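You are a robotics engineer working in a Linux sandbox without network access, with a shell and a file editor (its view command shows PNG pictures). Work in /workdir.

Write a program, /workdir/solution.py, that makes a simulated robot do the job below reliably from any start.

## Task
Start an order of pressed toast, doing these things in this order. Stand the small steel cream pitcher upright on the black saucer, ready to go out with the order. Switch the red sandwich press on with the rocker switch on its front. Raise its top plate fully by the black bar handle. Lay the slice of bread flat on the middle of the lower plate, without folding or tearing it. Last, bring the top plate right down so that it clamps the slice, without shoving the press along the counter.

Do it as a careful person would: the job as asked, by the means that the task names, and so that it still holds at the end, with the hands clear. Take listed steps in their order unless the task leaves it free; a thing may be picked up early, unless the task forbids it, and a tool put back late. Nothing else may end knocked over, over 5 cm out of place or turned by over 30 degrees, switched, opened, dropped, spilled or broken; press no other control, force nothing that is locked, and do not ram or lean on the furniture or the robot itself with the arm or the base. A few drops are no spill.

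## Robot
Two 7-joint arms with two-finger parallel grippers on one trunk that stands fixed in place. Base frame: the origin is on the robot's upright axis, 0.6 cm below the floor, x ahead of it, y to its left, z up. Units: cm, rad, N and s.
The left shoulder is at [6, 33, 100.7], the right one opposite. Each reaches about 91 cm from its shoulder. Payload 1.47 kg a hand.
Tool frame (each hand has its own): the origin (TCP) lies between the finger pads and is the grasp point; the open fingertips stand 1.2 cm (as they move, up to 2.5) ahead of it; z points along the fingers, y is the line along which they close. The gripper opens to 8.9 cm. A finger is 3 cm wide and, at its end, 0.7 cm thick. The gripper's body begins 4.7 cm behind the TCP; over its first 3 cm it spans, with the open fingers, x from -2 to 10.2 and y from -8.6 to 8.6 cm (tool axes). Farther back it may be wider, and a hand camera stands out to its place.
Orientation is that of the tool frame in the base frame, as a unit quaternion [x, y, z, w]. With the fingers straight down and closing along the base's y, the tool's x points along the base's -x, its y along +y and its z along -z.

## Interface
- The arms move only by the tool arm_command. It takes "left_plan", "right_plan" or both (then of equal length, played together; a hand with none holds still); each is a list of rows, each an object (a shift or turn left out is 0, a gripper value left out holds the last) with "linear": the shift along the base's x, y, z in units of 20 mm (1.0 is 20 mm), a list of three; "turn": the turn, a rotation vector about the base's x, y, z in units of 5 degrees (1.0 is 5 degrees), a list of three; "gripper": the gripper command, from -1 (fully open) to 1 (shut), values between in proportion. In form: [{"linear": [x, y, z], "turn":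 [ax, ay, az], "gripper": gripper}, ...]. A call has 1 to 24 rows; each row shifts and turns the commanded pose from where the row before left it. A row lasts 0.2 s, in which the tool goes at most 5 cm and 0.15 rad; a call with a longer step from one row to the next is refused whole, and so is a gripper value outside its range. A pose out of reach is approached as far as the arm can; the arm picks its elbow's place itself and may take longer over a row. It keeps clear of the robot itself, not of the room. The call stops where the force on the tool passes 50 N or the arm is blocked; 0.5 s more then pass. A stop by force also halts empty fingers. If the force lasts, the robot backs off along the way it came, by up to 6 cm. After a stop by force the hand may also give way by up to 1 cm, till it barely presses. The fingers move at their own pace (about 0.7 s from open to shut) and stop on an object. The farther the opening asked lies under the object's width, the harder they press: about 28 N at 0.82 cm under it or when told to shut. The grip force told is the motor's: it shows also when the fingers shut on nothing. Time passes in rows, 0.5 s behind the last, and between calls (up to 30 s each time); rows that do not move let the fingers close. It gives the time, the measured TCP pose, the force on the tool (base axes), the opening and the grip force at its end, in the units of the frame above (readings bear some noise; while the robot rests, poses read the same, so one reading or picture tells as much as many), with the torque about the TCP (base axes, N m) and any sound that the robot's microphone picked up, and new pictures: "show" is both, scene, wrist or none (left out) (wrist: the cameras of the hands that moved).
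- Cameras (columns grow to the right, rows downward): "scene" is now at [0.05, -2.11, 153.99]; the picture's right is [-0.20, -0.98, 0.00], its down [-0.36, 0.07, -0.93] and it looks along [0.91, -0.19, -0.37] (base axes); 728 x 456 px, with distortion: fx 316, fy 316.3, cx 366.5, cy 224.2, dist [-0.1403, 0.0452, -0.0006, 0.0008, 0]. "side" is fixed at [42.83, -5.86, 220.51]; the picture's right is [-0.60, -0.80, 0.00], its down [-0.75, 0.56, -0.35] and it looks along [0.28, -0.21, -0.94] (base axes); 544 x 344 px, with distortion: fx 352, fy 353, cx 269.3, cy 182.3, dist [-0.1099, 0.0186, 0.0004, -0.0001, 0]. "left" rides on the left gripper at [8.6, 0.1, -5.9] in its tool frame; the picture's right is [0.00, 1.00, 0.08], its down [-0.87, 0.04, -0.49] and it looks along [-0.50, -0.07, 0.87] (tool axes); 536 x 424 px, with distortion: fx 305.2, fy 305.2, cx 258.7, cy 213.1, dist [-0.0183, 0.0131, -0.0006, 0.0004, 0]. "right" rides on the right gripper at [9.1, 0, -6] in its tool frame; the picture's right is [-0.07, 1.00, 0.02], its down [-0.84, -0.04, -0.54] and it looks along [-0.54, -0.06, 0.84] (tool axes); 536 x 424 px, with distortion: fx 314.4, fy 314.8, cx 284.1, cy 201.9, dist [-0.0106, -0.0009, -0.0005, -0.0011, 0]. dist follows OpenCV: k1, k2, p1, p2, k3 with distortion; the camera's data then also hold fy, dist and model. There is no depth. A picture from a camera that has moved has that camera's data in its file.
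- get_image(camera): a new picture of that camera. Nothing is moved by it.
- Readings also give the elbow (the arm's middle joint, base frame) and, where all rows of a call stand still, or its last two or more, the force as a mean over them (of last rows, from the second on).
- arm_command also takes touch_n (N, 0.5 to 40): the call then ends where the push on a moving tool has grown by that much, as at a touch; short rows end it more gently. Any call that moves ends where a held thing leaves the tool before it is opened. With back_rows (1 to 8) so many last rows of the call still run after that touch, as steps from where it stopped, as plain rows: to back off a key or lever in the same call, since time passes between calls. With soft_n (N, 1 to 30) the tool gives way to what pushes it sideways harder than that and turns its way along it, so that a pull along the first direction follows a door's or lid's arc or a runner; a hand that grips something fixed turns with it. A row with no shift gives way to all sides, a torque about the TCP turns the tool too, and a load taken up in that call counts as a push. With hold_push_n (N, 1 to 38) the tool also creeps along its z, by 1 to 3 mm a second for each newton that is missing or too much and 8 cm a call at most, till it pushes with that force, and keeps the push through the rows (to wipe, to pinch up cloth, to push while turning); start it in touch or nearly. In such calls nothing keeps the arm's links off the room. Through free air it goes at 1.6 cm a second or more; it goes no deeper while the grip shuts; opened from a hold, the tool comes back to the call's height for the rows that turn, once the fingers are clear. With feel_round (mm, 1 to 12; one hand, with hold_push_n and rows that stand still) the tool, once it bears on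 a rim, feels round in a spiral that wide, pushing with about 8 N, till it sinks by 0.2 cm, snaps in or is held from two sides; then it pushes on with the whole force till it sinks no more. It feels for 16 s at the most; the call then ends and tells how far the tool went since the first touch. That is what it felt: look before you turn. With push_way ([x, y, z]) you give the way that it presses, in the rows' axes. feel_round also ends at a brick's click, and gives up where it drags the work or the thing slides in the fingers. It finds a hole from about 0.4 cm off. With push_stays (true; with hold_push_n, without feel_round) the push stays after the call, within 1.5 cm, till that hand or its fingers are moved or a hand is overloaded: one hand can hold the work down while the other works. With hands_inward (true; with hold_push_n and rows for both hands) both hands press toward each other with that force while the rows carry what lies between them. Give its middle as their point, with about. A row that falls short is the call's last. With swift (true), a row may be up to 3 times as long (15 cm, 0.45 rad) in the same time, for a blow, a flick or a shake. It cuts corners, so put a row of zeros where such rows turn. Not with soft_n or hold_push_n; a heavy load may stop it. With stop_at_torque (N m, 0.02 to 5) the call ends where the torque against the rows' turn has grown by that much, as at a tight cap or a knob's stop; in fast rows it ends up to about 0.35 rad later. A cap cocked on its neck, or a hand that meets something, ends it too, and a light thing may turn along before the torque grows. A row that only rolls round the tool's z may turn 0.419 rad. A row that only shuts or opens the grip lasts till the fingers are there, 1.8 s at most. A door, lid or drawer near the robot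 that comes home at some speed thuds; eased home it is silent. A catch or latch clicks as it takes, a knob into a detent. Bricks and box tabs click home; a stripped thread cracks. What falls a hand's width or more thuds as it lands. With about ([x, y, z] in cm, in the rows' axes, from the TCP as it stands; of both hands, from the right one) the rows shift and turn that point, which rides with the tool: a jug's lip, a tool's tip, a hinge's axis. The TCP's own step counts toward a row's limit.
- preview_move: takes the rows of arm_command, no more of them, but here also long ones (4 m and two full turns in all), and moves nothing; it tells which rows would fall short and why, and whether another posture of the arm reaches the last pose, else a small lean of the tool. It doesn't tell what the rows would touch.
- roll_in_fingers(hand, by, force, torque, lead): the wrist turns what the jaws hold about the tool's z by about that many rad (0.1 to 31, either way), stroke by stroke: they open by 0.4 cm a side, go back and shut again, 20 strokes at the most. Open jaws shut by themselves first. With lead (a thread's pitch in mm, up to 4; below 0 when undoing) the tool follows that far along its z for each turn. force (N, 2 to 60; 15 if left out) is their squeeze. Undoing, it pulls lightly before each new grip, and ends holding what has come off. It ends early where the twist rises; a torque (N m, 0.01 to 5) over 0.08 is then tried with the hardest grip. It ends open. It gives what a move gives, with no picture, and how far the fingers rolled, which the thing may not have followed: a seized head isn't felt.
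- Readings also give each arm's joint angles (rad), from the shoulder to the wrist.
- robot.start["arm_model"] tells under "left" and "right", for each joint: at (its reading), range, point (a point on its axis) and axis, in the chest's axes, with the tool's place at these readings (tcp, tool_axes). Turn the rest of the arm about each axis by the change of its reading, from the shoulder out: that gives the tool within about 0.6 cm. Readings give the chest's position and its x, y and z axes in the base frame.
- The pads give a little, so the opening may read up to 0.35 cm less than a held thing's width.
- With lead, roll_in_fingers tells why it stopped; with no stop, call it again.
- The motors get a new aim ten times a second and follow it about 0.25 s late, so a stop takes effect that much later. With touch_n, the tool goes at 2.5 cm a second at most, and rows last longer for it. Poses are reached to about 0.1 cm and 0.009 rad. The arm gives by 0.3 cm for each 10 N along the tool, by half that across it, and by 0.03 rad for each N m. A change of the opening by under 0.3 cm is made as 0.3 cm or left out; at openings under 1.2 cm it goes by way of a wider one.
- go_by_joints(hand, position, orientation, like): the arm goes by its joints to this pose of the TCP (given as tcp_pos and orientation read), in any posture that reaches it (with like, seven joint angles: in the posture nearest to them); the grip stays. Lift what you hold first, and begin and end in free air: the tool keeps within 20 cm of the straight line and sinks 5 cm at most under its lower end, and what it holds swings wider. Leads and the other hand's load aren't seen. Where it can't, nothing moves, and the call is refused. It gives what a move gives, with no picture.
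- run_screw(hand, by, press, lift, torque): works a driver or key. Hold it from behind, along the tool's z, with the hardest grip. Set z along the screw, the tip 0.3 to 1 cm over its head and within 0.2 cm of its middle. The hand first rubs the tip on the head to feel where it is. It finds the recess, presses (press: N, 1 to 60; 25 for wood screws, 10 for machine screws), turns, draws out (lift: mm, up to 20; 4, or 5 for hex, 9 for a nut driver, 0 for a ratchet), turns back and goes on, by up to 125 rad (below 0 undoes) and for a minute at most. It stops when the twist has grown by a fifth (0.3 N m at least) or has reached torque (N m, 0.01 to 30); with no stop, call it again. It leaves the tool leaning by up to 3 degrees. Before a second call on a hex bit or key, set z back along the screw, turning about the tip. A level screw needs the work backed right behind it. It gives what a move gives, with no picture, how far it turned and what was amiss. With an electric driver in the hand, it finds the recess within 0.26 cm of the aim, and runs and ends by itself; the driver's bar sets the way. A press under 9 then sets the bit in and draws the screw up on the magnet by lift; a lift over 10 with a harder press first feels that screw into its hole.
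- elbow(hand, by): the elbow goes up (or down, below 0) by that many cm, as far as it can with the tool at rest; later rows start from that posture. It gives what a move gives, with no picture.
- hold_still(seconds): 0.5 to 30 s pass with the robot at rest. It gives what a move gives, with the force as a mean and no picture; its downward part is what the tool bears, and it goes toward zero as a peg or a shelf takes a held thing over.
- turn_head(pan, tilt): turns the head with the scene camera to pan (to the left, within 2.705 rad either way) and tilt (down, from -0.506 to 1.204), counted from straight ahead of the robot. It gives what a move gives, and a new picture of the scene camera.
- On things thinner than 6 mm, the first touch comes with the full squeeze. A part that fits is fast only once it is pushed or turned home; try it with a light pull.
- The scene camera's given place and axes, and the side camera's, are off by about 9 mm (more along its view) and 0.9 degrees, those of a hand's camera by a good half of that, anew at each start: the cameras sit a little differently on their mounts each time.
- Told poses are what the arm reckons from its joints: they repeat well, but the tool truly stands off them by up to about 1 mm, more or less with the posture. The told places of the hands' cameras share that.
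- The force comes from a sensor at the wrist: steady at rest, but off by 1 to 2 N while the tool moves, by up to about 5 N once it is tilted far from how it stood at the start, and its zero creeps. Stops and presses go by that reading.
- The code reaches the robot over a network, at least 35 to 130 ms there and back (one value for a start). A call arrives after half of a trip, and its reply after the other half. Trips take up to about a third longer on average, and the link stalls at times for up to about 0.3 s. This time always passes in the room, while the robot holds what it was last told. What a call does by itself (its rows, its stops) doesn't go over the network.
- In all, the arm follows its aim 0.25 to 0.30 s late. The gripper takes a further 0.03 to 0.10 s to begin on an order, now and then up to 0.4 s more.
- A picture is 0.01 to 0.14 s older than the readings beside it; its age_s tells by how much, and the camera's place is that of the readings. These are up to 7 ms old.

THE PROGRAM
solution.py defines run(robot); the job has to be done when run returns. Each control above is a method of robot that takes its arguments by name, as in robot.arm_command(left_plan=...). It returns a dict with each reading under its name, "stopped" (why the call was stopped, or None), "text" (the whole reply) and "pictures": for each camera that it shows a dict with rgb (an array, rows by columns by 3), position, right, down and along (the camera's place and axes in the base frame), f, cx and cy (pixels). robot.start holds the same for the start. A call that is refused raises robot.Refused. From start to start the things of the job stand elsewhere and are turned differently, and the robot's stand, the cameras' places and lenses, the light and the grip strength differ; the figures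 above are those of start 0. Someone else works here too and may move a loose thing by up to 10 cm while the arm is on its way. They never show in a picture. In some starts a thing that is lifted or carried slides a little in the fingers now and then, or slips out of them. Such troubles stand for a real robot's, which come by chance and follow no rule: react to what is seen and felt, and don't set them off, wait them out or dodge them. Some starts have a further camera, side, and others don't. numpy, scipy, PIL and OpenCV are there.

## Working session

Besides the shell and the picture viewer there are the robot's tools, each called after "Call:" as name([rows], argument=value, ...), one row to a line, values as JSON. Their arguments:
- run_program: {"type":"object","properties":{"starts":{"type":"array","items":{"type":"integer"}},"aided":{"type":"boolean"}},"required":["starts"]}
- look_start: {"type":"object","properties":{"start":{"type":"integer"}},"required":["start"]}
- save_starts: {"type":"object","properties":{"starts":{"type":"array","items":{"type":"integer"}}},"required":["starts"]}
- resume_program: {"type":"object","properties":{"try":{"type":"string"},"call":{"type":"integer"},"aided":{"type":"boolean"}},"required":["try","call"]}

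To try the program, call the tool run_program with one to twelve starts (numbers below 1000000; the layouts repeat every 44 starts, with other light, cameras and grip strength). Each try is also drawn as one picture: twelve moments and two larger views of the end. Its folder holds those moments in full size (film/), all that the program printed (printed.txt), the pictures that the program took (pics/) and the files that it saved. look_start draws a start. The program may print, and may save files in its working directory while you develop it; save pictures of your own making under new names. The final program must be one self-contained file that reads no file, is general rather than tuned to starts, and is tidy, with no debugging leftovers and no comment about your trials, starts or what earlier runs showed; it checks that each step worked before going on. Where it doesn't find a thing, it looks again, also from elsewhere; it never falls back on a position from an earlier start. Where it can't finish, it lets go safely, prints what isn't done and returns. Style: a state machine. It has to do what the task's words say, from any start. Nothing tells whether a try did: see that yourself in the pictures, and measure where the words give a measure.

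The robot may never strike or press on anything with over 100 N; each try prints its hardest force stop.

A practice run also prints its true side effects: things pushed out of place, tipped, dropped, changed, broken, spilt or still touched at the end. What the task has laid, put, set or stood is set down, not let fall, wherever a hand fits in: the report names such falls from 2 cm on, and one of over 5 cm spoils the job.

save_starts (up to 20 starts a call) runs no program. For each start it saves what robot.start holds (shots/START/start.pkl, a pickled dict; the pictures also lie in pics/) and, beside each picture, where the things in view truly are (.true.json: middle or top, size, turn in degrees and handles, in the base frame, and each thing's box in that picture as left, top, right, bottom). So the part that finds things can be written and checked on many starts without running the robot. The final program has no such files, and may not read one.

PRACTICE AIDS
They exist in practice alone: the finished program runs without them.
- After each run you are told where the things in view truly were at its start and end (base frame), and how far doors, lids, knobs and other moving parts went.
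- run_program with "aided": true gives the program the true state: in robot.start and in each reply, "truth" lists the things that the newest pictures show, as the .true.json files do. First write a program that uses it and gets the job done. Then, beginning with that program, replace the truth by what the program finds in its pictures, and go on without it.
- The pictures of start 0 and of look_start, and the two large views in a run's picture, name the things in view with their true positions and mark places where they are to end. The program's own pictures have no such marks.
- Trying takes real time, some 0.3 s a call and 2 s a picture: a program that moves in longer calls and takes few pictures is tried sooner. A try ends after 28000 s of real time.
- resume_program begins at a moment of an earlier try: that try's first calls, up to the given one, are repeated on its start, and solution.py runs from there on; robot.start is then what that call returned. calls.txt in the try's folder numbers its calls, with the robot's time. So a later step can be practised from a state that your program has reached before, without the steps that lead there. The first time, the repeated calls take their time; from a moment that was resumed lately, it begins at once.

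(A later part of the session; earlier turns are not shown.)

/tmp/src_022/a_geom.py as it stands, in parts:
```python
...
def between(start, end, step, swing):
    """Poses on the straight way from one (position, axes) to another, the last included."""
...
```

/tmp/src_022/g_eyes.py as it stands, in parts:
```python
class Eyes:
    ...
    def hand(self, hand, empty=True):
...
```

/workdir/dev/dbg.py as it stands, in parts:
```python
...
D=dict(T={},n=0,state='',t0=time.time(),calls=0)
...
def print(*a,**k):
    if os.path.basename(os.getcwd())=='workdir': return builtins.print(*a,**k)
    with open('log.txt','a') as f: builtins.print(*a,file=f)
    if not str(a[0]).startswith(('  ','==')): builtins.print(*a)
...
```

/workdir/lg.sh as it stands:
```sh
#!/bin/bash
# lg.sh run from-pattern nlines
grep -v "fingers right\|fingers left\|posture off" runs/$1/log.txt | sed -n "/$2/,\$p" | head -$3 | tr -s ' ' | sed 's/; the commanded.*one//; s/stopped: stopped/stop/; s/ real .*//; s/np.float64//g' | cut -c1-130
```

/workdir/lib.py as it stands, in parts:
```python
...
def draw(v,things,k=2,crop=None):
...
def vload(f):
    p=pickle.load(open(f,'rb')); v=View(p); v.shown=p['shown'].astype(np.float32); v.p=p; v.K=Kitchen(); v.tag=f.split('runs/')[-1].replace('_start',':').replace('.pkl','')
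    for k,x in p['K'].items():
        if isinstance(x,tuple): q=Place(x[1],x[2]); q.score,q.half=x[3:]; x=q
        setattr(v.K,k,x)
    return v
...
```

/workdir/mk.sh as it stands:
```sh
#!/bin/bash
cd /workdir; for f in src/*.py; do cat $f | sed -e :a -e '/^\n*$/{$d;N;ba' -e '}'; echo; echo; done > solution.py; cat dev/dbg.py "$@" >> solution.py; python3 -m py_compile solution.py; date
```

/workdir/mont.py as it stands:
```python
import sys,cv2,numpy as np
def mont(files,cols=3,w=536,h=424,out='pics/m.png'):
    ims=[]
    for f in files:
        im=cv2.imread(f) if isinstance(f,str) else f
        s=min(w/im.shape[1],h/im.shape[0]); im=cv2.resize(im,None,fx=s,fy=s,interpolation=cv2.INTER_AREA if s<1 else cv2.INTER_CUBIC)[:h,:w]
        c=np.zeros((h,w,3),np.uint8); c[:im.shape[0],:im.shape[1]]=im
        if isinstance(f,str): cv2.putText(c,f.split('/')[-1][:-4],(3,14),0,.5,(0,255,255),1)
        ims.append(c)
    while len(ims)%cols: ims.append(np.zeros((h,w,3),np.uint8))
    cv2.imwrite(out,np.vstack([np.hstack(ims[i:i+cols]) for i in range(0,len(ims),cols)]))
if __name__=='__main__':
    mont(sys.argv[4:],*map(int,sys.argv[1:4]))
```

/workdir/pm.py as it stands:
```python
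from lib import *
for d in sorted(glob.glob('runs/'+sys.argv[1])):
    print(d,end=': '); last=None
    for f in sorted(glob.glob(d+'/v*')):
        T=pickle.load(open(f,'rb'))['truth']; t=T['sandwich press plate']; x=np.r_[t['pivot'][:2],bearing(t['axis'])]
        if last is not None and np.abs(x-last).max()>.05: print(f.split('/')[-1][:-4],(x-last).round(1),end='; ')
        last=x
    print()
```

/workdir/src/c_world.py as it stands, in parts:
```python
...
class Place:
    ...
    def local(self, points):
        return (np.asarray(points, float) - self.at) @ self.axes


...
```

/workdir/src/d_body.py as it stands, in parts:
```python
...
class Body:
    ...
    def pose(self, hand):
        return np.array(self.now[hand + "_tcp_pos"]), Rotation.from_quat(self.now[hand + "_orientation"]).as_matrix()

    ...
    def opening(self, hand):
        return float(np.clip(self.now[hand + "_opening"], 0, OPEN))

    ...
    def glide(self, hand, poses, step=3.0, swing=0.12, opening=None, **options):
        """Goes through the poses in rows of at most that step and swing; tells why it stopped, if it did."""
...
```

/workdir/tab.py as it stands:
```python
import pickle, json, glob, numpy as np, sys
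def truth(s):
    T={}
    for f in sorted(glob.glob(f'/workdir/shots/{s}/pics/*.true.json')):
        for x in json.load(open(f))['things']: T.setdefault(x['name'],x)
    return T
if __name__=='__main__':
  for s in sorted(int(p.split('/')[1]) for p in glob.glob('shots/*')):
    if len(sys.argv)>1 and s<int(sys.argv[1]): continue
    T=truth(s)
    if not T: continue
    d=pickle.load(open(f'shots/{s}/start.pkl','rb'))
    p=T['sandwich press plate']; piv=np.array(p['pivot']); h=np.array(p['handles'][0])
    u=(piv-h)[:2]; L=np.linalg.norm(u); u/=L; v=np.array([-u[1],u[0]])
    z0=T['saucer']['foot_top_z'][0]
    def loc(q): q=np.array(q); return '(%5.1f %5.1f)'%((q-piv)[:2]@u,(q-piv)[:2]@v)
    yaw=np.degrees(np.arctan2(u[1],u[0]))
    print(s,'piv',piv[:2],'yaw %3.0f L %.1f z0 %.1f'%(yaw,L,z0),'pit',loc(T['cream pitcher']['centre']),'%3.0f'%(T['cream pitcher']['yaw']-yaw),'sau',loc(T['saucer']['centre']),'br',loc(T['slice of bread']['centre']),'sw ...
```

Call:
run_program(starts=[6,57,0,16,7,2,3,4], aided=true)

```text
start 6: the program ran to its end; ended at 470 s after 253 calls; force stops 0; side effects: none; picture: runs/029_start6/film.png
truly, at the start (base frame, cm): cream pitcher middle [57.0, 18.0, 95.2], turned 91.0 degrees; saucer middle [45.0, 35.7, 91.8], turned -95.0 degrees; sandwich press switch middle [42.3, -20.5, 93.7], turned to -7.0 degrees (shut -7.0, open 7.0); sandwich press plate middle [52.5, -8.4, 100.1], turned to -0.0 degrees (shut 0.0, open 100.0); slice of bread middle [39.3, 16.9, 91.4]; sugar pourer middle [29.1, -55.3, 140.9], turned -150.0 degrees; sugar pourer middle [20.2, -55.8, 140.9], turned -169.0 degrees; grape bin lid middle [24.2, -63.5, 117.2], turned to -0.0 degrees (shut 0.0, open 85.0); oat ring knob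 middle [64.8, -30.7, 117.2], turned to 0.0 degrees (shut 0.0, open 300.0); soup kettle lid middle [75.8, 29.2, 123.2], turned -54.0 degrees; sugar pourer lid middle [29.1, -55.2, 147.0], turned to -0.0 degrees (shut 0.0, open 100.0); bowl middle [49.4, -38.1, 93.1], turned -138.0 degrees; soup kettle heat dial middle [61.7, 18.9, 95.9], turned to 210.0 degrees (shut 210.0, open 0.0); sugar pourer middle [11.7, -56.5, 140.9], turned 149.0 degrees; berry bin lid middle [13.0, -64.3, 117.2], turned to -0.0 degrees (shut 0.0, open 85.0); corn flake knob middle [66.2, -50.7, 117.2], turned to 0.0 degrees (shut 0.0, open 300.0)
truly, at the end (base frame, cm): cream pitcher middle [44.8, 37.3, 96.1], turned 91.0 degrees; saucer middle [45.0, 35.7, 91.8], turned -95.0 degrees; sandwich press switch middle [42.9, -20.0, 93.6], turned to 7.0 degrees (shut -7.0, open 7.0); sandwich press plate middle [52.7, -7.4, 100.6], turned to 1.9 degrees (shut 0.0, open 100.0); slice of bread middle [52.3, -7.7, 97.3]; second sandwich press plate top [53.2, -7.4, 96.6], turned -82.0 degrees; oatmeal box middle [76.5, 2.7, 156.0], turned -86.0 degrees; oatmeal box middle [75.7, 13.2, 156.0], turned -86.0 degrees; rice puffs box middle [75.0, 23.6, 156.0], turned -86.0 degrees; rice puffs box middle [74.2, 34.1, 156.0], turned -86.0 degrees; oat ring hopper lid middle [76.3, -29.9, 152.5], turned 94.0 degrees
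truly, parts that move: sandwich press switch turns from -7 (shut) to 7 (open) degrees: -7 at the start, -7 to 7 on the way, 7 at the end; sandwich press plate turns from 0 (shut) to 100 (open) degrees: -0 at the start, -0 to 100 on the way, 1.9 at the end; grape bin lid turns from 0 (shut) to 85 (open) degrees: -0 at the start, -0 to -0 on the way, -0 at the end; oat ring knob turns from 0 (shut) to 300 (open) degrees: 0 at the start, 0 to 0 on the way, 0 at the end; sugar pourer lid turns from 0 (shut) to 100 (open) degrees: -0 at the start, -0 to -0 on the way, -0 at the end; soup kettle heat dial turns from 210 (shut) to 0 (open) degrees: 210 at the start, 210 to 210 on the way, 210 at the end; berry bin lid turns from 0 (shut) to 85 (open) degrees: -0 at the start, -0 to -0 on the way, -0 at the end; corn flake knob turns from 0 (shut) to 300 (open) degrees: 0 at the start, 0 to 0 on the way, 0 at the end
check_slice: the hand's camera does not find the slice
Done: the pitcher is on the saucer, and the press is on and shut on the slice.

start 57: the program ran to its end; ended at 380 s after 199 calls; force stops 0; side effects: none; picture: runs/029_start57/film.png
truly, at the start (base frame, cm): cream pitcher middle [79.7, 12.3, 95.3], turned 87.0 degrees; saucer middle [62.4, 34.1, 91.9], turned -132.0 degrees; sandwich press switch middle [55.3, -19.8, 93.6], turned to -7.0 degrees (shut -7.0, open 7.0); sandwich press plate middle [68.9, -11.7, 100.1], turned to -0.0 degrees (shut 0.0, open 100.0); slice of bread middle [57.4, 13.1, 91.4]; sugar pourer middle [32.9, -60.0, 141.5], turned -176.0 degrees; sugar pourer middle [24.4, -59.6, 141.5], turned 142.0 degrees; sugar pourer middle [41.8, -60.6, 141.5], turned -157.0 degrees; grape bin lid middle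 [35.9, -68.1, 117.3], turned to -0.0 degrees (shut 0.0, open 85.0); berry bin lid middle [24.7, -67.5, 117.3], turned to -0.0 degrees (shut 0.0, open 85.0); sugar pourer middle [15.3, -59.2, 141.5], turned 171.0 degrees; sugar pourer lid middle [32.9, -59.9, 148.3], turned to -0.0 degrees (shut 0.0, open 100.0); sugar pourer lid middle [24.4, -59.6, 148.3], turned to -0.0 degrees (shut 0.0, open 100.0); sugar pourer lid middle [41.8, -60.6, 148.3], turned to -0.0 degrees (shut 0.0, open 100.0); orange bin lid middle [13.5, -66.9, 117.3], turned to -0.0 degrees (shut 0.0, open 85.0); sugar pourer middle [6.9, -58.6, 141.5], turned 173.0 degrees
truly, at the end (base frame, cm): cream pitcher middle [62.7, 35.9, 96.2], turned 86.0 degrees; saucer middle [62.4, 34.1, 91.9], turned -132.0 degrees; sandwich press switch middle [55.9, -19.5, 93.5], turned to 7.0 degrees (shut -7.0, open 7.0); sandwich press plate middle [69.3, -10.9, 100.5], turned to 1.8 degrees (shut 0.0, open 100.0); slice of bread middle [68.7, -11.0, 97.3]; sandwich press middle [71.5, -11.3, 94.1], turned -101.0 degrees
truly, parts that move: sandwich press switch turns from -7 (shut) to 7 (open) degrees: -7 at the start, -7 to 7 on the way, 7 at the end; sandwich press plate turns from 0 (shut) to 100 (open) degrees: -0 at the start, -0 to 100 on the way, 1.8 at the end; grape bin lid turns from 0 (shut) to 85 (open) degrees: -0 at the start, -0 to -0 on the way, -0 at the end; berry bin lid turns from 0 (shut) to 85 (open) degrees: -0 at the start, -0 to -0 on the way, -0 at the end; sugar pourer lid turns from 0 (shut) to 100 (open) degrees: -0 at the start, -0 to -0 on the way, -0 at the end; sugar pourer lid turns from 0 (shut) to 100 (open) degrees: -0 at the start, -0 to -0 on the way, -0 at the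 end; sugar pourer lid turns from 0 (shut) to 100 (open) degrees: -0 at the start, -0 to -0 on the way, -0 at the end; orange bin lid turns from 0 (shut) to 85 (open) degrees: -0 at the start, -0 to -0 on the way, -0 at the end
shift_press: the hand fell short
Done: the pitcher is on the saucer, and the press is on and shut on the slice.

start 0: the program ran to its end; ended at 324 s after 177 calls; force stops 0; side effects: none; picture: runs/029_start0/film.png
truly, at the start (base frame, cm): cream pitcher middle [82.3, -12.5, 96.5], turned 81.0 degrees; saucer middle [68.0, 5.8, 93.1], turned -33.0 degrees; sandwich press switch middle [62.8, -49.0, 94.8], turned to -7.0 degrees (shut -7.0, open 7.0); sandwich press plate middle [74.3, -38.0, 101.3], turned to -0.0 degrees (shut 0.0, open 100.0); slice of bread middle [68.5, -13.2, 92.7]; batter cup middle [68.0, 24.6, 97.5], turned -96.0 degrees
truly, at the end (base frame, cm): cream pitcher middle [68.5, 7.1, 97.4], turned 72.0 degrees; saucer middle [68.0, 5.8, 93.1], turned -33.0 degrees; sandwich press switch middle [61.3, -48.8, 94.8], turned to 7.0 degrees (shut -7.0, open 7.0); sandwich press plate middle [72.9, -38.0, 101.7], turned to 1.6 degrees (shut 0.0, open 100.0); slice of bread middle [72.3, -38.1, 98.5]; sugar pourer middle [26.9, -94.0, 142.3], turned 176.0 degrees; sugar pourer middle [36.0, -93.7, 142.3], turned 147.0 degrees; sugar pourer lid middle [36.0, -93.6, 148.6], turned to -0.0 degrees (shut 0.0, open 100.0)
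truly, parts that move: sandwich press switch turns from -7 (shut) to 7 (open) degrees: -7 at the start, -7 to 7 on the way, 7 at the end; sandwich press plate turns from 0 (shut) to 100 (open) degrees: -0 at the start, -0 to 100 on the way, 1.6 at the end; waffle baker switch turns from -24 (shut) to 24 (open) degrees: -24 at the start, -24 to -24 on the way, -24 at the end; sugar pourer lid turns from 0 (shut) to 100 (open) degrees: -0 at the start, -0 to -0 on the way, -0 at the end; sugar pourer lid turns from 0 (shut) to 100 (open) degrees: -0 at the start, -0 to -0 on the way, -0 at the end; sugar pourer lid turns from 0 (shut) to 100 (open) degrees: -0 at the start, -0 to -0 on the way, -0 at the end; sugar pourer lid turns from 0 (shut) to 100 (open) degrees: -0 at the start, -0 to -0 on the way, -0 at the end; oat ring knob turns from 0 (shut) to 300 (open) degrees: 0 at the start, 0 to 0 on the way, 0 at the end
Done: the pitcher is on the saucer, and the press is on and shut on the slice.

start 16: the program ran to its end; ended at 273 s after 147 calls; force stops 0; side effects: bread on the floor; bread is still touched; bread was dropped, not set down; bread doesn't lie flat; picture: runs/029_start16/film.png
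truly, at the start (base frame, cm): cream pitcher middle [78.1, 15.0, 96.7], turned 87.0 degrees; saucer middle [62.7, 33.1, 93.3], turned 48.0 degrees; sandwich press switch middle [63.2, -25.0, 95.0], turned to -7.0 degrees (shut -7.0, open 7.0); sandwich press plate middle [70.6, -11.0, 101.5], turned to -0.0 degrees (shut 0.0, open 100.0); slice of bread middle [64.6, 14.5, 92.9]; batter cup middle [57.6, 50.6, 97.7], turned -80.0 degrees; sugar pourer middle [34.5, -64.9, 142.3], turned 151.0 degrees; sugar pourer middle [43.0, -63.8, 142.3], turned -166.0 degrees; sugar pourer middle [25.4, -65.9, 142.3], turned -179.0 degrees; berry jam portion middle [38.0, -70.7, 112.1], turned 174.0 degrees; sugar pourer middle [51.8, -63.0, 142.3], turned -148.0 degrees; berry bin lid middle [36.1, -72.6, 118.7], turned to -0.0 degrees (shut 0.0, open 85.0); sugar pourer lid middle [34.5, -64.8, 148.3], turned to -0.0 degrees (shut 0.0, open 100.0); grape jelly portion middle [47.1, -69.9, 112.1], turned -170.0 degrees; sugar pourer lid middle [42.9, -63.7, 148.3], turned to -0.0 degrees (shut 0.0, open 100.0); grape bin lid middle [47.3, -71.6, 120.8], turned to 16.1 degrees (shut 0.0, open 85.0)
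truly, at the end (base frame, cm): cream pitcher middle [62.7, 34.5, 97.6], turned 87.0 degrees; saucer middle [62.7, 33.1, 93.3], turned 48.0 degrees; sandwich press switch middle [62.9, -25.1, 94.9], turned to 7.0 degrees (shut -7.0, open 7.0); sandwich press plate middle [88.0, -5.2, 112.8], turned to 100.0 degrees (shut 0.0, open 100.0); slice of bread middle [22.6, 8.3, 4.3]; second sandwich press plate top [70.9, -10.9, 98.0], turned -72.0 degrees; bran flakes box middle [90.8, 49.1, 157.4], turned -83.0 degrees
truly, parts that move: sandwich press switch turns from -7 (shut) to 7 (open) degrees: -7 at the start, -7 to 7 on the way, 7 at the end; sandwich press plate turns from 0 (shut) to 100 (open) degrees: -0 at the start, -0 to 100 on the way, 100 at the end; berry bin lid turns from 0 (shut) to 85 (open) degrees: -0 at the start, -0 to -0 on the way, -0 at the end; sugar pourer lid turns from 0 (shut) to 100 (open) degrees: -0 at the start, -0 to -0 on the way, -0 at the end; sugar pourer lid turns from 0 (shut) to 100 (open) degrees: -0 at the start, -0 to -0 on the way, -0 at the end; grape bin lid turns from 0 (shut) to 85 (open) degrees: 16.1 at the start, 16.1 to 16.1 on the way, 16.1 at the end; oat ring knob turns from 0 (shut) to 300 (open) degrees: 0 at the start, 0 to 0 on the way, 0 at the end; soup drawer slides from 0 (shut) to 340 (open) mm: 0 at the start, 0 to 0 on the way, 0 at the end
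lay_slice: stopped in row 11 (right hand): the held thing left the tool; the commanded pose is now the measured one
check_slice: the hand's camera does not find the slice
check_slice: the slice is not to be seen
check_slice: the slice is not to be seen

start 7: the program ran to its end; ended at 305 s after 146 calls; force stops 0; side effects: none; picture: runs/029_start7/film.png
truly, at the start (base frame, cm): cream pitcher middle [73.3, 15.1, 96.7], turned 74.0 degrees; saucer middle [56.0, 35.9, 93.3], turned -176.0 degrees; sandwich press switch middle [52.4, -24.0, 95.0], turned to -7.0 degrees (shut -7.0, open 7.0); sandwich press plate middle [61.5, -11.1, 101.5], turned to -0.0 degrees (shut 0.0, open 100.0); slice of bread middle [52.8, 16.7, 92.9]; sugar pourer middle [32.9, -55.8, 142.9], turned -159.0 degrees; sugar pourer middle [24.0, -54.8, 142.9], turned -178.0 degrees; grape bin lid middle [26.7, -63.3, 120.8], turned to 15.6 degrees (shut 0.0, open 85.0); grape jelly portion middle [26.9, -61.6, 112.2], turned -2.0 degrees; berry jam portion middle [17.9, -60.5, 112.2], turned 149.0 degrees; sugar pourer middle [15.5, -54.1, 142.9], turned 140.0 degrees; berry bin lid middle [15.5, -62.2, 120.3], turned to 11.6 degrees (shut 0.0, open 85.0); bowl middle [52.9, -42.4, 94.6], turned 104.0 degrees; sugar pourer middle [6.4, -53.3, 142.9], turned 169.0 degrees; oat ring knob middle [72.0, -37.2, 118.8], turned to 0.0 degrees (shut 0.0, open 300.0); orange bin lid middle [4.4, -61.0, 118.8], turned to -0.0 degrees (shut 0.0, open 85.0)
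truly, at the end (base frame, cm): cream pitcher middle [56.1, 37.0, 97.6], turned 74.0 degrees; saucer middle [56.0, 35.9, 93.3], turned -176.0 degrees; sandwich press plate middle [61.6, -11.1, 102.0], turned to 1.8 degrees (shut 0.0, open 100.0); slice of bread middle [61.1, -11.3, 98.7]; oat ring knob middle [72.0, -37.2, 118.8], turned to 0.0 degrees (shut 0.0, open 300.0); sugar pourer middle [32.9, -55.8, 142.9], turned -159.0 degrees; corn flake knob middle [70.2, -57.1, 118.8], turned to 0.0 degrees (shut 0.0, open 300.0); oat ring hopper lid middle [83.6, -38.2, 154.0], turned 85.0 degrees; sugar pourer middle [24.0, -54.8, 142.9], turned -178.0 degrees; corn flake hopper lid middle [81.8, -58.2, 154.0], turned 85.0 degrees; grape bin lid middle [26.7, -63.3, 120.8], turned to 15.6 degrees (shut 0.0, open 85.0); sugar pourer middle [15.5, -54.1, 142.9], turned 140.0 degrees; bowl middle [52.9, -42.4, 94.6], turned 104.0 degrees
truly, parts that move: sandwich press switch turns from -7 (shut) to 7 (open) degrees: -7 at the start, -7 to 7 on the way, 7 at the end; sandwich press plate turns from 0 (shut) to 100 (open) degrees: -0 at the start, -0 to 100 on the way, 1.8 at the end; grape bin lid turns from 0 (shut) to 85 (open) degrees: 15.6 at the start, 15.6 to 15.6 on the way, 15.6 at the end; berry bin lid turns from 0 (shut) to 85 (open) degrees: 11.6 at the start, 11.6 to 11.6 on the way, 11.6 at the end; oat ring knob turns from 0 (shut) to 300 (open) degrees: 0 at the start, 0 to 0 on the way, 0 at the end; orange bin lid turns from 0 (shut) to 85 (open) degrees: -0 at the start, -0 to -0 on the way, -0 at the end; corn flake knob turns from 0 (shut) to 300 (open) degrees: 0 at the start, 0 to 0 on the way, 0 at the end; soup drawer slides from 0 (shut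) to 340 (open) mm: 67.6 at the start, 67.6 to 67.6 on the way, 67.6 at the end
Done: the pitcher is on the saucer, and the press is on and shut on the slice.

start 2: the program ran to its end; ended at 366 s after 220 calls; force stops 0; side effects: none; picture: runs/029_start2/film.png
truly, at the start (base frame, cm): cream pitcher middle [79.6, 12.6, 96.0], turned 88.0 degrees; saucer middle [60.3, 28.4, 92.6], turned -153.0 degrees; sandwich press switch middle [55.6, -18.6, 94.3], turned to -7.0 degrees (shut -7.0, open 7.0); sandwich press plate middle [70.3, -12.6, 100.8], turned to -0.0 degrees (shut 0.0, open 100.0); slice of bread middle [67.3, 12.7, 92.1]; bowl middle [55.4, -42.3, 93.9], turned -151.0 degrees; batter cup middle [67.8, 48.7, 97.0], turned -99.0 degrees
truly, at the end (base frame, cm): cream pitcher middle [60.3, 29.7, 96.9], turned 94.0 degrees; saucer middle [60.3, 28.4, 92.6], turned -153.0 degrees; sandwich press switch middle [55.6, -18.6, 94.2], turned to 7.0 degrees (shut -7.0, open 7.0); sandwich press plate middle [70.3, -12.6, 101.2], turned to 1.7 degrees (shut 0.0, open 100.0); slice of bread middle [70.1, -11.5, 97.9]
truly, parts that move: sandwich press switch turns from -7 (shut) to 7 (open) degrees: -7 at the start, -7 to 7 on the way, 7 at the end; sandwich press plate turns from 0 (shut) to 100 (open) degrees: -0 at the start, -0 to 100 on the way, 1.7 at the end; soup drawer slides from 0 (shut) to 340 (open) mm: 0 at the start, 0 to 0 on the way, 0 at the end; soup kettle heat dial turns from 210 (shut) to 0 (open) degrees: 210 at the start, 210 to 210 on the way, 210 at the end; waffle drawer slides from 0 (shut) to 340 (open) mm: 55.6 at the start, 55.6 to 55.6 on the way, 55.6 at the end; oat ring knob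 turns from 0 (shut) to 300 (open) degrees: 0 at the start, 0 to 0 on the way, 0 at the end; cereal drawer slides from 0 (shut) to 340 (open) mm: 0 at the start, 0 to 0 on the way, 0 at the end
Done: the pitcher is on the saucer, and the press is on and shut on the slice.

start 3: the program ran to its end; ended at 370 s after 232 calls; force stops 0; side effects: none; picture: runs/029_start3/film.png
truly, at the start (base frame, cm): cream pitcher middle [73.7, 6.5, 95.8], turned 91.0 degrees; saucer middle [57.2, 27.3, 92.4], turned 5.0 degrees; sandwich press plate middle [65.4, -20.5, 100.6], turned to -0.0 degrees (shut 0.0, open 100.0); slice of bread middle [57.6, 4.3, 92.0]; sugar pourer middle [33.2, -70.7, 142.2], turned -171.0 degrees; batter cup middle [61.9, 44.2, 96.8], turned -165.0 degrees; sugar pourer middle [42.1, -70.5, 142.2], turned -152.0 degrees; sugar pourer middle [24.7, -71.1, 142.2], turned 147.0 degrees; bowl middle [57.0, -53.5, 93.7], turned -154.0 degrees
truly, at the end (base frame, cm): cream pitcher middle [57.1, 29.0, 96.7], turned 93.0 degrees; saucer middle [57.2, 27.3, 92.4], turned 5.0 degrees; sandwich press plate middle [65.5, -20.5, 101.0], turned to 1.7 degrees (shut 0.0, open 100.0); slice of bread middle [65.2, -21.0, 97.8]; bran flakes box middle [90.0, 27.7, 156.1], turned -88.0 degrees; bran flakes box middle [89.7, 38.2, 156.1], turned -88.0 degrees; rice puffs box middle [90.4, 17.2, 156.1], turned -88.0 degrees; rice puffs box middle [90.8, 6.7, 156.1], turned -88.0 degrees
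truly, parts that move: sandwich press plate turns from 0 (shut) to 100 (open) degrees: -0 at the start, -0 to 100 on the way, 1.7 at the end; oat ring knob turns from 0 (shut) to 300 (open) degrees: 0 at the start, 0 to 0 on the way, 0 at the end; sandwich press switch turns from -7 (shut) to 7 (open) degrees: -7 at the start, -7 to 7 on the way, 7 at the end; soup drawer slides from 0 (shut) to 340 (open) mm: 0 at the start, 0 to 0 on the way, 0 at the end; soup kettle heat dial turns from 210 (shut) to 0 (open) degrees: 210 at the start, 210 to 210 on the way, 210 at the end; corn flake knob turns from 0 (shut) to 300 (open) degrees: 0 at the start, 0 to 0 on the way, 0 at the end; cereal drawer slides from 0 (shut) to 340 (open) mm: 0 at the start, 0 to 0 on the way, 0 at the end; grape bin lid turns from 0 (shut) to 85 (open) degrees: -0 at the start, -0 to -0 on the way, -0 at the end
Done: the pitcher is on the saucer, and the press is on and shut on the slice.

start 4: the program ran to its end; ended at 381 s after 223 calls; force stops 0; side effects: none; picture: runs/029_start4/film.png
truly, at the start (base frame, cm): cream pitcher middle [67.2, -42.7, 96.3], turned 65.0 degrees; saucer middle [67.8, -17.3, 92.8], turned 124.0 degrees; sandwich press switch middle [29.1, -60.3, 94.5], turned to -7.0 degrees (shut -7.0, open 7.0); sandwich press plate middle [44.3, -55.9, 101.1], turned to -0.0 degrees (shut 0.0, open 100.0); slice of bread middle [53.7, -33.5, 92.4]
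truly, at the end (base frame, cm): cream pitcher middle [68.6, -15.8, 97.2], turned 66.0 degrees; saucer middle [67.8, -17.3, 92.8], turned 124.0 degrees; sandwich press switch middle [29.1, -60.3, 94.5], turned to 7.0 degrees (shut -7.0, open 7.0); sandwich press plate middle [44.4, -55.9, 101.5], turned to 1.8 degrees (shut 0.0, open 100.0); slice of bread middle [44.1, -55.7, 98.2]
truly, parts that move: sandwich press switch turns from -7 (shut) to 7 (open) degrees: -7 at the start, -7 to 7 on the way, 7 at the end; sandwich press plate turns from 0 (shut) to 100 (open) degrees: -0 at the start, -0 to 100 on the way, 1.8 at the end; soup drawer slides from 0 (shut) to 340 (open) mm: 51.5 at the start, 51.5 to 51.5 on the way, 51.5 at the end; soup kettle heat dial turns from 210 (shut) to 0 (open) degrees: 210 at the start, 210 to 210 on the way, 210 at the end; waffle drawer slides from 0 (shut) to 340 (open) mm: 59.1 at the start, 59.1 to 59.1 on the way, 59.1 at the end; oat ring knob turns from 0 (shut) to 300 (open) degrees: 0 at the start, 0 to 0 on the way, 0 at the end; corn flake knob turns from 0 (shut) to 300 (open) degrees: 0 at the start, 0 to 0 on the way, 0 at the end; cereal drawer slides from 0 (shut) to 340 (open) mm: 43.6 at the start, 43.6 to 43.6 on the way, 43.6 at the end
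Done: the pitcher is on the saucer, and the press is on and shut on the slice.
```

```bash
cd /workdir; ./lg.sh 029_start16 slide_to_edge 16; grep -H "shut w\| up w" runs/029*/log.txt | tr -s ' ' | sed 's/array//g; s/log.txt//; s/F \[[^]]*\]//' | cut -c15-110; for s in 2 3 4; do grep " X " runs/029_start$s/log.txt | awk '{printf "%s/%s ",$3,$4}'; echo; done; grep -H "refused\|POSTURE\|LED\|rip\|no route" runs/029*/log.txt | tr -s ' '| cut -c15-170; ls runs/029_start16/film
```

```text
== slide_to_edge call 109 t 194.4
 chose left 2.02 [(<[52.12 12.99 92.14] 6.1>, (-173.87479464000762), 90)] [ 0.29 0.63 0.02 0.84 -0.01 1.66 -2.56]
 found slice <[64.46 14.49 92.14] 18.0> 1.00 [5.72 5.47] err [-0.14 -0.01 -0.14] 1.5
 slid [1.3 0.1 1.5]
 found slice <[52.12 12.94 92.14] 5.0> 0.99 [5.75 5.43] err [-0.28 -0.06 -0.04] 0.4
== lay_slice call 119 t 224.4
 chose right 1.53 [(0, 20, -90, 0)] [ 0.84 0.08 0.22 2.03 -1.23 0.81 0.2 ]
 found slice <[52. 13.31 92.14] 6.0> 0.93 [5.74 5.14] err [-0.4 0.31 -0.04] 1.4
 shut w 0.53 g 7.1 F [-0.5 -0.2 0.4] (array([0.15, 0.15, 5.49]), array([ 3.14, 42.68, 1.36]))
 stop in row 11 (right hand): the held thing left the tool [array([-0.3, 0. , 0.6])]
 heard: thud 135
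lay_slice: stopped in row 11 (right hand): the held thing left the tool
== check_slice call 135 t 253.6
 chose right 0.19 [(0, 70)] [ 0.71 0. 0.38 1.97 -0.8 0.89 1.42]
 found slice <[51.93 1.15 92.14] -36.0> 0.40 [6.35 4.38] err [29.33 -7.15 88.46] 27.0
check_slice: the hand's camera does not find the slice
0/: shut w 0.47 g 7.1  (([0.34, 0.13, 5.83]), ([ 2.96, 48.17, 1.21]))
0/: up w 0.36 g 6.2  (([ 0.33, -1.64, 5.64]), ([ 3.26, 48.15, 8.61]))
16/: shut w 0.53 g 7.1  (([0.15, 0.15, 5.49]), ([ 3.14, 42.68, 1.36]))
2/: shut w 0.81 g 3.6  (([0.14, 0.12, 5.38]), ([ 3.04, 55.23, 1.34]))
2/: up w 0.65 g 0.2  (([ 0.4 , -1.73, 5.98]), ([ 3.82, 55.49, 6.94]))
3/: shut w 0.53 g 6.3  (([-0.15, 0.18, 5.37]), ([ 2.99, 42.56, 1.42]))
3/: up w 0.68 g 0.2  (([-0.33, -1.37, 5.51]), ([ 3.89, 42.53, 7.42]))
4/: shut w 0.85 g 3.2  (([0.05, 0.09, 5.36]), ([ 2.99, 45.93, 1.31]))
4/: up w 0.67 g 0.8  (([ 0.21, -2.25, 6.67]), ([ 3.65, 46.07, 6.01]))
57/: shut w 0.81 g 2.8  (([-0.18, 0.16, 5.18]), ([ 2.84, 43.67, 1.44]))
57/: up w 0.76 g 2.9  (([-0.21, -1.32, 5.16]), ([ 3.74, 43.62, 7.64]))
6/: shut w 0.36 g 8.1  (([-0.25, -0.08, 5.01]), ([ 2.65, 36.02, 1.28]))
6/: up w 0.32 g 7.6  (([-0.15, -1.08, 5. ]), ([ 3.96, 36.12, 7.48]))
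6/: shut w 0.68 g 0.5  (([0.06, 0.11, 5.52]), ([ 3.07, 13.62, 1.08]))
6/: up w 0.68 g 0.4  (([0.24, 1.72, 5.58]), ([ 3.66, 13.48, 7.08]))
7/: shut w 0.62 g 4.3  (([0.09, 0.05, 5.46]), ([ 3.11, 39.09, 1.26]))
7/: up w 0.59 g 3.8  (([ 0.1 , -1.75, 5.34]), ([ 3.51, 39.02, 7.46]))
0.81/3.6 0.81/2.8 0.31/9.9 0.28/11.6 0.84/0.7 0.68/0.7 0.81/0.2 0.65/0.0 0.71/0.3 0.71/0.6 
0.53/6.3 0.46/5.8 0.23/11.2 0.84/0.5 0.68/0.8 0.8/1.1 0.65/0.2 0.76/0.1 0.72/0.1 0.72/0.8 
0.85/3.2 0.85/2.2 0.81/2.6 0.52/4.5 0.37/6.9 0.33/7.9 0.81/0.4 0.63/0.1 0.78/0.5 0.7/0.1 
4/log.txt: refused 0 16 16 17 [29.8 30.3 30.6 30.8 30. 29. 28. 27.2 25.4] [ 0.68 -0.72 -0.54 1.74 0. 1.16 0. ]
57/log.txt: LED off [-0.01 0.11 0.09 -0.04 0.34 -0.05 -0.33]
6/log.txt: POSTURE 16 16 [ 0.59 -0.03 0.92 2.15 -1.06 1.15 0.41] [-0.33 -0.01 0.32 0. 0.01 -0.02 -0. ]
6/log.txt: LED off [-0.33 -0.01 0.32 0. 0.01 -0.02 -0. ]
00_0s.png
01_13s.png
02_37s.png
03_58s.png
04_83s.png
05_111s.png
06_140s.png
07_172s.png
08_223s.png
09_261s.png
10_268s.png
11_273s.png
```

```bash
cd /workdir && cat > dev/x3.py <<'E'


def extra(j,hand,poses):
    b=j.body; C=j.kitchen.counter
    def show(tag):
        j.eyes.hand(hand,False); t=D['T'].get('slice of bread'); c=C.local(t['centre'])
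        print('   X',tag,b.opening(hand),b.now[hand+'_grip_force'],c,(np.array(t['centre'])-b.pose(hand)[0])@b.pose(hand)[1]); return c
    way=between(poses[4],poses[5],1,.08)
    for a,z in ((0,4),(4,7),(7,9),(9,10),(10,99)): s=b.glide(hand,way[a:z]); show(z)
    raise SystemExit
_r2=run
def run(robot):
    try: _r2(robot)
    except SystemExit: pass
E
cp runs/029_start16/s119.pkl resume.pkl; ./mk.sh dev/x3.py; ./lg.sh 029_start6 slide_to_edge 60 | grep -v "chose\|found press"; ./lg.sh 029_start57 check_raised 30 | grep -v "plate\|(0, 70)"; grep "tray\|headroom\|shifted" runs/029_start6/log.txt;  python3 pm.py '029*'
```

```text
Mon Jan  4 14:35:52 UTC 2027
== slide_to_edge call 152 t 264.5
 found slice <[39.32 17.14 90.72] -81.0> 1.00 [5.72 5.4 ] err [ 0.02 0.24 -0.06] -1.2
 slid [0.6 0.2 1.7]
 found slice <[33.2 13.64 90.72] -85.0> 1.00 [5.77 5.4 ] err [0.1 0.24 0.04] 0.4
== lay_slice call 160 t 300.3
 POSTURE 16 16 [ 0.59 -0.03 0.92 2.15 -1.06 1.15 0.41] [-0.33 -0.01 0.32 0. 0.01 -0.02 -0. ]
 LED off [-0.33 -0.01 0.32 0. 0.01 -0.02 -0. ]
 found slice <[32.9 13.61 90.72] -83.0> 0.91 [5.7 5.39] err [-0.2 0.21 0.04] 2.4
 shut w 0.36 g 8.1 F [-0.4 -0.4 0.6] (array([-0.25, -0.08, 5.01]), array([ 2.65, 36.02, 1.28]))
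 up w 0.32 g 7.6 F [ 0.2 -0.3 -0.3] (array([-0.15, -1.08, 5. ]), array([ 3.96, 36.12, 7.48]))
== check_slice call 178 t 334.6
 found slice <[ 60.7 -14.22 96.62] 8.9> 0.25 err [24. -5.42 5.84] -2.9
check_slice: the hand's camera does not find the slice
== check_slice call 181 t 338.2
 found slice <[36.91 -8.39 90.72] -80.0> 1.00 [5.8 5.72] err [ 0.21 0.31 -0.06] -1.8
 found slice <[36.58 -8.74 90.72] -81.0> 1.00 [5.75 5.52] err [-0.12 -0.04 -0.06] -2.8
== slide_to_edge call 188 t 347.8
 found slice <[36.26 -8.79 90.72] -80.0> 1.00 [5.77 5.2 ] err [-0.44 -0.09 -0.06] -1.8
 slid [ 1. -0.1 1.9]
 found slice <[35.3 -8.88 90.72] -85.0> 1.00 [5.76 5.43] err [0. 0.02 0.04] -0.2
== lay_slice call 197 t 372.6
 found slice <[35.33 -8.81 90.72] -85.0> 0.92 [5.8 5.67] err [0.03 0.09 0.04] -0.2
 shut w 0.68 g 0.5 F [0.8 0.5 0. ] (array([0.06, 0.11, 5.52]), array([ 3.07, 13.62, 1.08]))
 up w 0.68 g 0.4 F [ 0.4 0.3 -0.3] (array([0.24, 1.72, 5.58]), array([ 3.66, 13.48, 7.08]))
== check_slice call 215 t 404.4
 found slice <[ 49. -10.21 96.62] -65.0> 0.99 [5.75 5.4 ] err [-0.1 0.09 -0.06] -0.7
== centre_slice call 218 t 408.0
 found slice <[ 49.16 -10.12 96.62] -65.0> 0.98 [5.77 5.43] err [ 0.06 0.18 -0.06] -0.7
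 slid [-1.2 -1.1 3.4]
 found slice <[52.39 -7.58 96.62] -64.0> 0.98 [5.79 5.43] err [ 0.09 0.12 -0.06] 0.3
== check_slice call 230 t 427.0
 found slice <[52.46 -7.51 96.62] -64.0> 1.00 [5.81 5.39] err [ 0.16 0.19 -0.06] 0.3
== lower_plate call 234 t 432.0
 arc 100.0 92.0 92.1 [1.57 0.37 3.7 ] [0. 0. 0.]
 arc 92.0 60.0 59.9 [-1.4 1.43 0. ] [-0.02 0.03 -0.15]
 arc 60.0 1.3 1.9 [-0.52 -0.12 0.5 ] [0. 0. 0.]
== check_lowered call 249 t 463.3
 plate 0.41 0.42 [0.41]
Done: the pitcher is on the saucer, and the press is on and shut on the slice.
== check_raised call 61 t 109.4
 found press <[ 82.64 -14.89 90.76] -13.3> 0.74 err [0.04 0.11 0.01] 0.1
 headroom 0.1 overreach -5.6
 chose right 0.26 [(-15, 70)] [ 0.34 0.4 -0.04 1.2 -0.47 0.97 0.77]
 tray [3.94 0.69 0. ] 0.52
 headroom -0.6 knob [ 31.92 -10.26 26.54]
== shift_press call 71 t 123.4
 chose right 0.42 [(-30, 30, 105)] [ 0.53 0.35 -0.96 1.84 1.48 1.18 -0.06]
 stop in row 8 (right hand): TOUCH [array([ 0.5, -0.8, 0.2])]
 shifted 1.3999999999998805 [ -2.75 -12.26 0.2 ]
== check_raised call 79 t 141.7
 found press <[ 82.66 -14.91 90.76] -13.3> 0.74 err [ 0.06 -0.01 0.01] -0.3
 headroom -0.6 overreach -5.6
 chose right 0.26 [(-15, 70)] [ 0.35 0.41 -0.04 1.18 -0.48 0.98 0.78]
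 tray [-0. 1.45 -0. ] 0.42
 headroom -2.1 knob [ 31.92 -11.7 26.54]
== shift_press call 87 t 153.5
 chose right 0.42 [(-30, 30, 105)] [ 0.53 0.35 -0.96 1.84 1.48 1.18 -0.06]
 stop in row 8 (right hand): TOUCH [array([ 0.2, -0.8, 0. ])]
shift_press: the hand fell short
== check_raised call 95 t 172.3
 found press <[ 83.04 -13.61 90.76] -11.3> 0.73 err [ 0.04 -0.01 0.01] -0.2
 headroom -0.5 overreach -4.8
 chose right 0.27 [(-15, 70)] [ 0.78 0.5 -0.66 1.15 -0.1 0.95 0.62]
   headroom -1.7 overreach -16.2
   tray [ 5.07 -0.31  0.  ] 0.48
   headroom -1.4 knob [ 32.15 -10.32  26.48]
   shifted 2.199999999999892 [  4.17 -10.43   0.9 ]
   headroom -0.2 overreach -15.7
   tray [5.3  0.36 0.  ] 0.53
   headroom -0.5 knob [ 32.15 -10.68  26.48]
   shifted 1.3499999999998797 [  2.57 -11.07  -0.2 ]
   headroom -0.4 overreach -15.6
   tray [ 4.96 -0.35  0.  ] 0.45
   headroom -0.0 knob [ 32.15 -10.33  26.48]
   shifted 0.8499999999998729 [-0.3  -8.14  0.2 ]
   headroom 0.0 overreach -15.5
   headroom -0.0 overreach -15.4
runs/029_start0: v11_switch_on_right [0.1 0.  0.6]; v14_check_raised_scene [-1.2  0.  -0.6]; v16_check_raised_scene [-0.3 -0.1  0. ]; 
runs/029_start16: v14_check_raised_scene [-0.3 -0.1  0. ]; 
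runs/029_start2: v10_switch_on_left [0.1 0.  0. ]; 
runs/029_start3: 
runs/029_start4: 
runs/029_start57: v15_check_raised_scene [0.  0.1 0. ]; v18_check_raised_scene [0.4 1.3 2.4]; 
runs/029_start6: v11_switch_on_right [0.  0.1 0.6]; v15_check_raised_scene [-0.1  1.3  1.1]; v18_check_raised_scene [0.1 0.1 0.6]; v21_check_raised_scene [0.  0.1 0. ]; 
runs/029_start7: 
```

Call:
resume_program(try="029_start16", call=119, aided=true)

```text
start 16: the program ran to its end; ended at 257 s after 25 calls; force stops 0; side effects: none; picture: runs/030_start16/film.png
truly, at the start (base frame, cm): cream pitcher middle [78.1, 15.0, 96.7], turned 87.0 degrees; saucer middle [62.7, 33.1, 93.3], turned 48.0 degrees; sandwich press switch middle [63.2, -25.0, 95.0], turned to -7.0 degrees (shut -7.0, open 7.0); sandwich press plate middle [70.6, -11.0, 101.5], turned to -0.0 degrees (shut 0.0, open 100.0); slice of bread middle [64.6, 14.5, 92.9]; batter cup middle [57.6, 50.6, 97.7], turned -80.0 degrees; sugar pourer middle [34.5, -64.9, 142.3], turned 151.0 degrees; sugar pourer middle [43.0, -63.8, 142.3], turned -166.0 degrees; sugar pourer middle [25.4, -65.9, 142.3], turned -179.0 degrees; berry jam portion middle [38.0, -70.7, 112.1], turned 174.0 degrees; sugar pourer middle [51.8, -63.0, 142.3], turned -148.0 degrees; berry bin lid middle [36.1, -72.6, 118.7], turned to -0.0 degrees (shut 0.0, open 85.0); sugar pourer lid middle [34.5, -64.8, 148.3], turned to -0.0 degrees (shut 0.0, open 100.0); grape jelly portion middle [47.1, -69.9, 112.1], turned -170.0 degrees; sugar pourer lid middle [42.9, -63.7, 148.3], turned to -0.0 degrees (shut 0.0, open 100.0); grape bin lid middle [47.3, -71.6, 120.8], turned to 16.1 degrees (shut 0.0, open 85.0)
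truly, at the end (base frame, cm): cream pitcher middle [62.7, 34.5, 97.6], turned 87.0 degrees; saucer middle [62.7, 33.1, 93.3], turned 48.0 degrees; sandwich press switch middle [62.9, -25.1, 94.9], turned to 7.0 degrees (shut -7.0, open 7.0); sandwich press plate middle [88.0, -5.2, 112.8], turned to 100.0 degrees (shut 0.0, open 100.0); slice of bread middle [53.1, 13.2, 97.7]; second sandwich press plate top [70.9, -10.9, 98.0], turned -72.0 degrees; sandwich press middle [72.5, -10.4, 95.6], turned -72.0 degrees; soup kettle heat dial middle [81.1, 19.4, 97.4], turned to 210.0 degrees (shut 210.0, open 0.0); soup drawer middle [66.2, 16.1, 76.9], slid to 0.0 (shut 0.0, open 34.0); bran flakes box middle [90.8, 49.1, 157.4], turned -83.0 degrees
truly, parts that move: sandwich press switch turns from -7 (shut) to 7 (open) degrees: -7 at the start, -7 to 7 on the way, 7 at the end; sandwich press plate turns from 0 (shut) to 100 (open) degrees: -0 at the start, -0 to 100 on the way, 100 at the end; berry bin lid turns from 0 (shut) to 85 (open) degrees: -0 at the start, -0 to -0 on the way, -0 at the end; sugar pourer lid turns from 0 (shut) to 100 (open) degrees: -0 at the start, -0 to -0 on the way, -0 at the end; sugar pourer lid turns from 0 (shut) to 100 (open) degrees: -0 at the start, -0 to -0 on the way, -0 at the end; grape bin lid turns from 0 (shut) to 85 (open) degrees: 16.1 at the start, 16.1 to 16.1 on the way, 16.1 at the end; oat ring knob turns from 0 (shut) to 300 (open) degrees: 0 at the start, 0 to 0 on the way, 0 at the end; soup drawer slides from 0 (shut) to 340 (open) mm: 0 at the start, 0 to 0 on the way, 0 at the end
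```

```bash
cd /workdir && ./lg.sh 030_start16 lay_slice 20
```

```text
== lay_slice call 119 t 224.5
 chose right 1.53 [(0, 20, -90, 0)] [ 0.84 0.08 0.22 2.03 -1.23 0.81 0.2 ]
 found slice <[52.02 13.15 92.14] 4.0> 0.93 [5.72 5.17] err [-0.38 0.15 -0.04] -0.6
 shut w 0.53 g 6.5 F [-0.4 -0.1 0.5] (array([0.15, 0.11, 5.42]), array([ 3.04, 42.69, 1.36]))
 X 4 0.43 6.6 [ 3.85 42.7 3.26] [ 0.17 -0.24 5.49]
 X 7 0.41 5.9 [ 3.94 42.59 4.76] [ 0.02 -0.82 5.45]
 X 9 0.79 0.2 [ 3.13 42.58 5.66] [ 0.04 -2. 5.22]
 stop in row 1 (right hand): the held thing left the tool [array([-0.6, -0.3, -0.3])]
 X 10 0.79 0.2 [ 3.33 42.56 5.86] [ 0.13 -2.07 5.53]
 X 99 0.79 0.1 [ 3.44 42.64 6.66] [ 0.13 -2.04 5.84]
```

```bash
cd /workdir && for r in runs/022_start* runs/029_start*; do echo $r $(grep "sunk" $r/log.txt | tr -s ' ' | tr '\n' ' ') $(grep "shut w\| up w" $r/log.txt | awk '{printf "%s/%s ",$3,$5}'); done | cut -c6-; for r in runs/019_start* runs/012_start*; do echo $r $(grep "shut w\| up w\| over w\|left the tool.*array" $r/log.txt | awk '{printf "%s/%s ",$3,$5}'); done | cut -c6-; cat > t13.py <<'E'
from lib import *
fs=sorted(glob.glob('runs/030_start16/v*'))
mont([draw(vload(f),[],2)[250:,200:950] for f in fs[1:7]],3,450,360)
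E
python3 t13.py
```

```text
022_start0 sunk -0.35 1.08/0.1 0.76/1.8 0.76/1.4
022_start15 sunk 0.03 0.84/3.2 0.8/2.2
022_start16 sunk -0.42 0.84/3.3 0.29/11.7
022_start19 sunk -0.2 0.51/7.4 0.38/7.4
022_start5 sunk -0.02 0.77/3.4 0.77/2.3
022_start57 sunk -0.36 0.53/7.5 0.39/6.8
022_start6 sunk -0.02
022_start7 sunk -0.44 0.82/3.3 0.74/2.4
029_start0 sunk -0.44 0.47/7.1 0.36/6.2
029_start16 sunk -0.13 0.53/7.1
029_start2 sunk -0.25 0.81/3.6 0.65/0.2
029_start3 sunk -0.6 0.53/6.3 0.68/0.2
029_start4 sunk -0.01 0.85/3.2 0.67/0.8
029_start57 sunk -0.33 0.81/2.8 0.76/2.9
029_start6 sunk -0.02 0.36/8.1 0.32/7.6 0.68/0.5 0.68/0.4
029_start7 sunk -0.37 0.62/4.3 0.59/3.8
019_start0
019_start15 0.84/3.0 0.8/2.8
019_start17 0.77/3.0 0.77/2.1
019_start5 in/8 0.8/3.1 0.77/2.6 in/3 0.21/23.9 0.17/24.7
019_start57
019_start6
019_start60 0.53/6.7 0.45/6.7
019_start7 0.66/4.5 0.62/3.0
012_start0 0.61/5.5 0.55/4.5 0.55/4.5
012_start16 0.84/4.0 0.79/2.5 0.79/2.6
012_start18 0.84/3.5 in/5 0.59/5.1 0.47/4.2 0.47/4.1
012_start19 0.93/2.7 0.38/8.4 0.32/8.1
012_start6 0.84/3.1 0.84/1.9 0.84/2.0
012_start9 0.88/2.5 0.88/2.1 0.88/1.6
```

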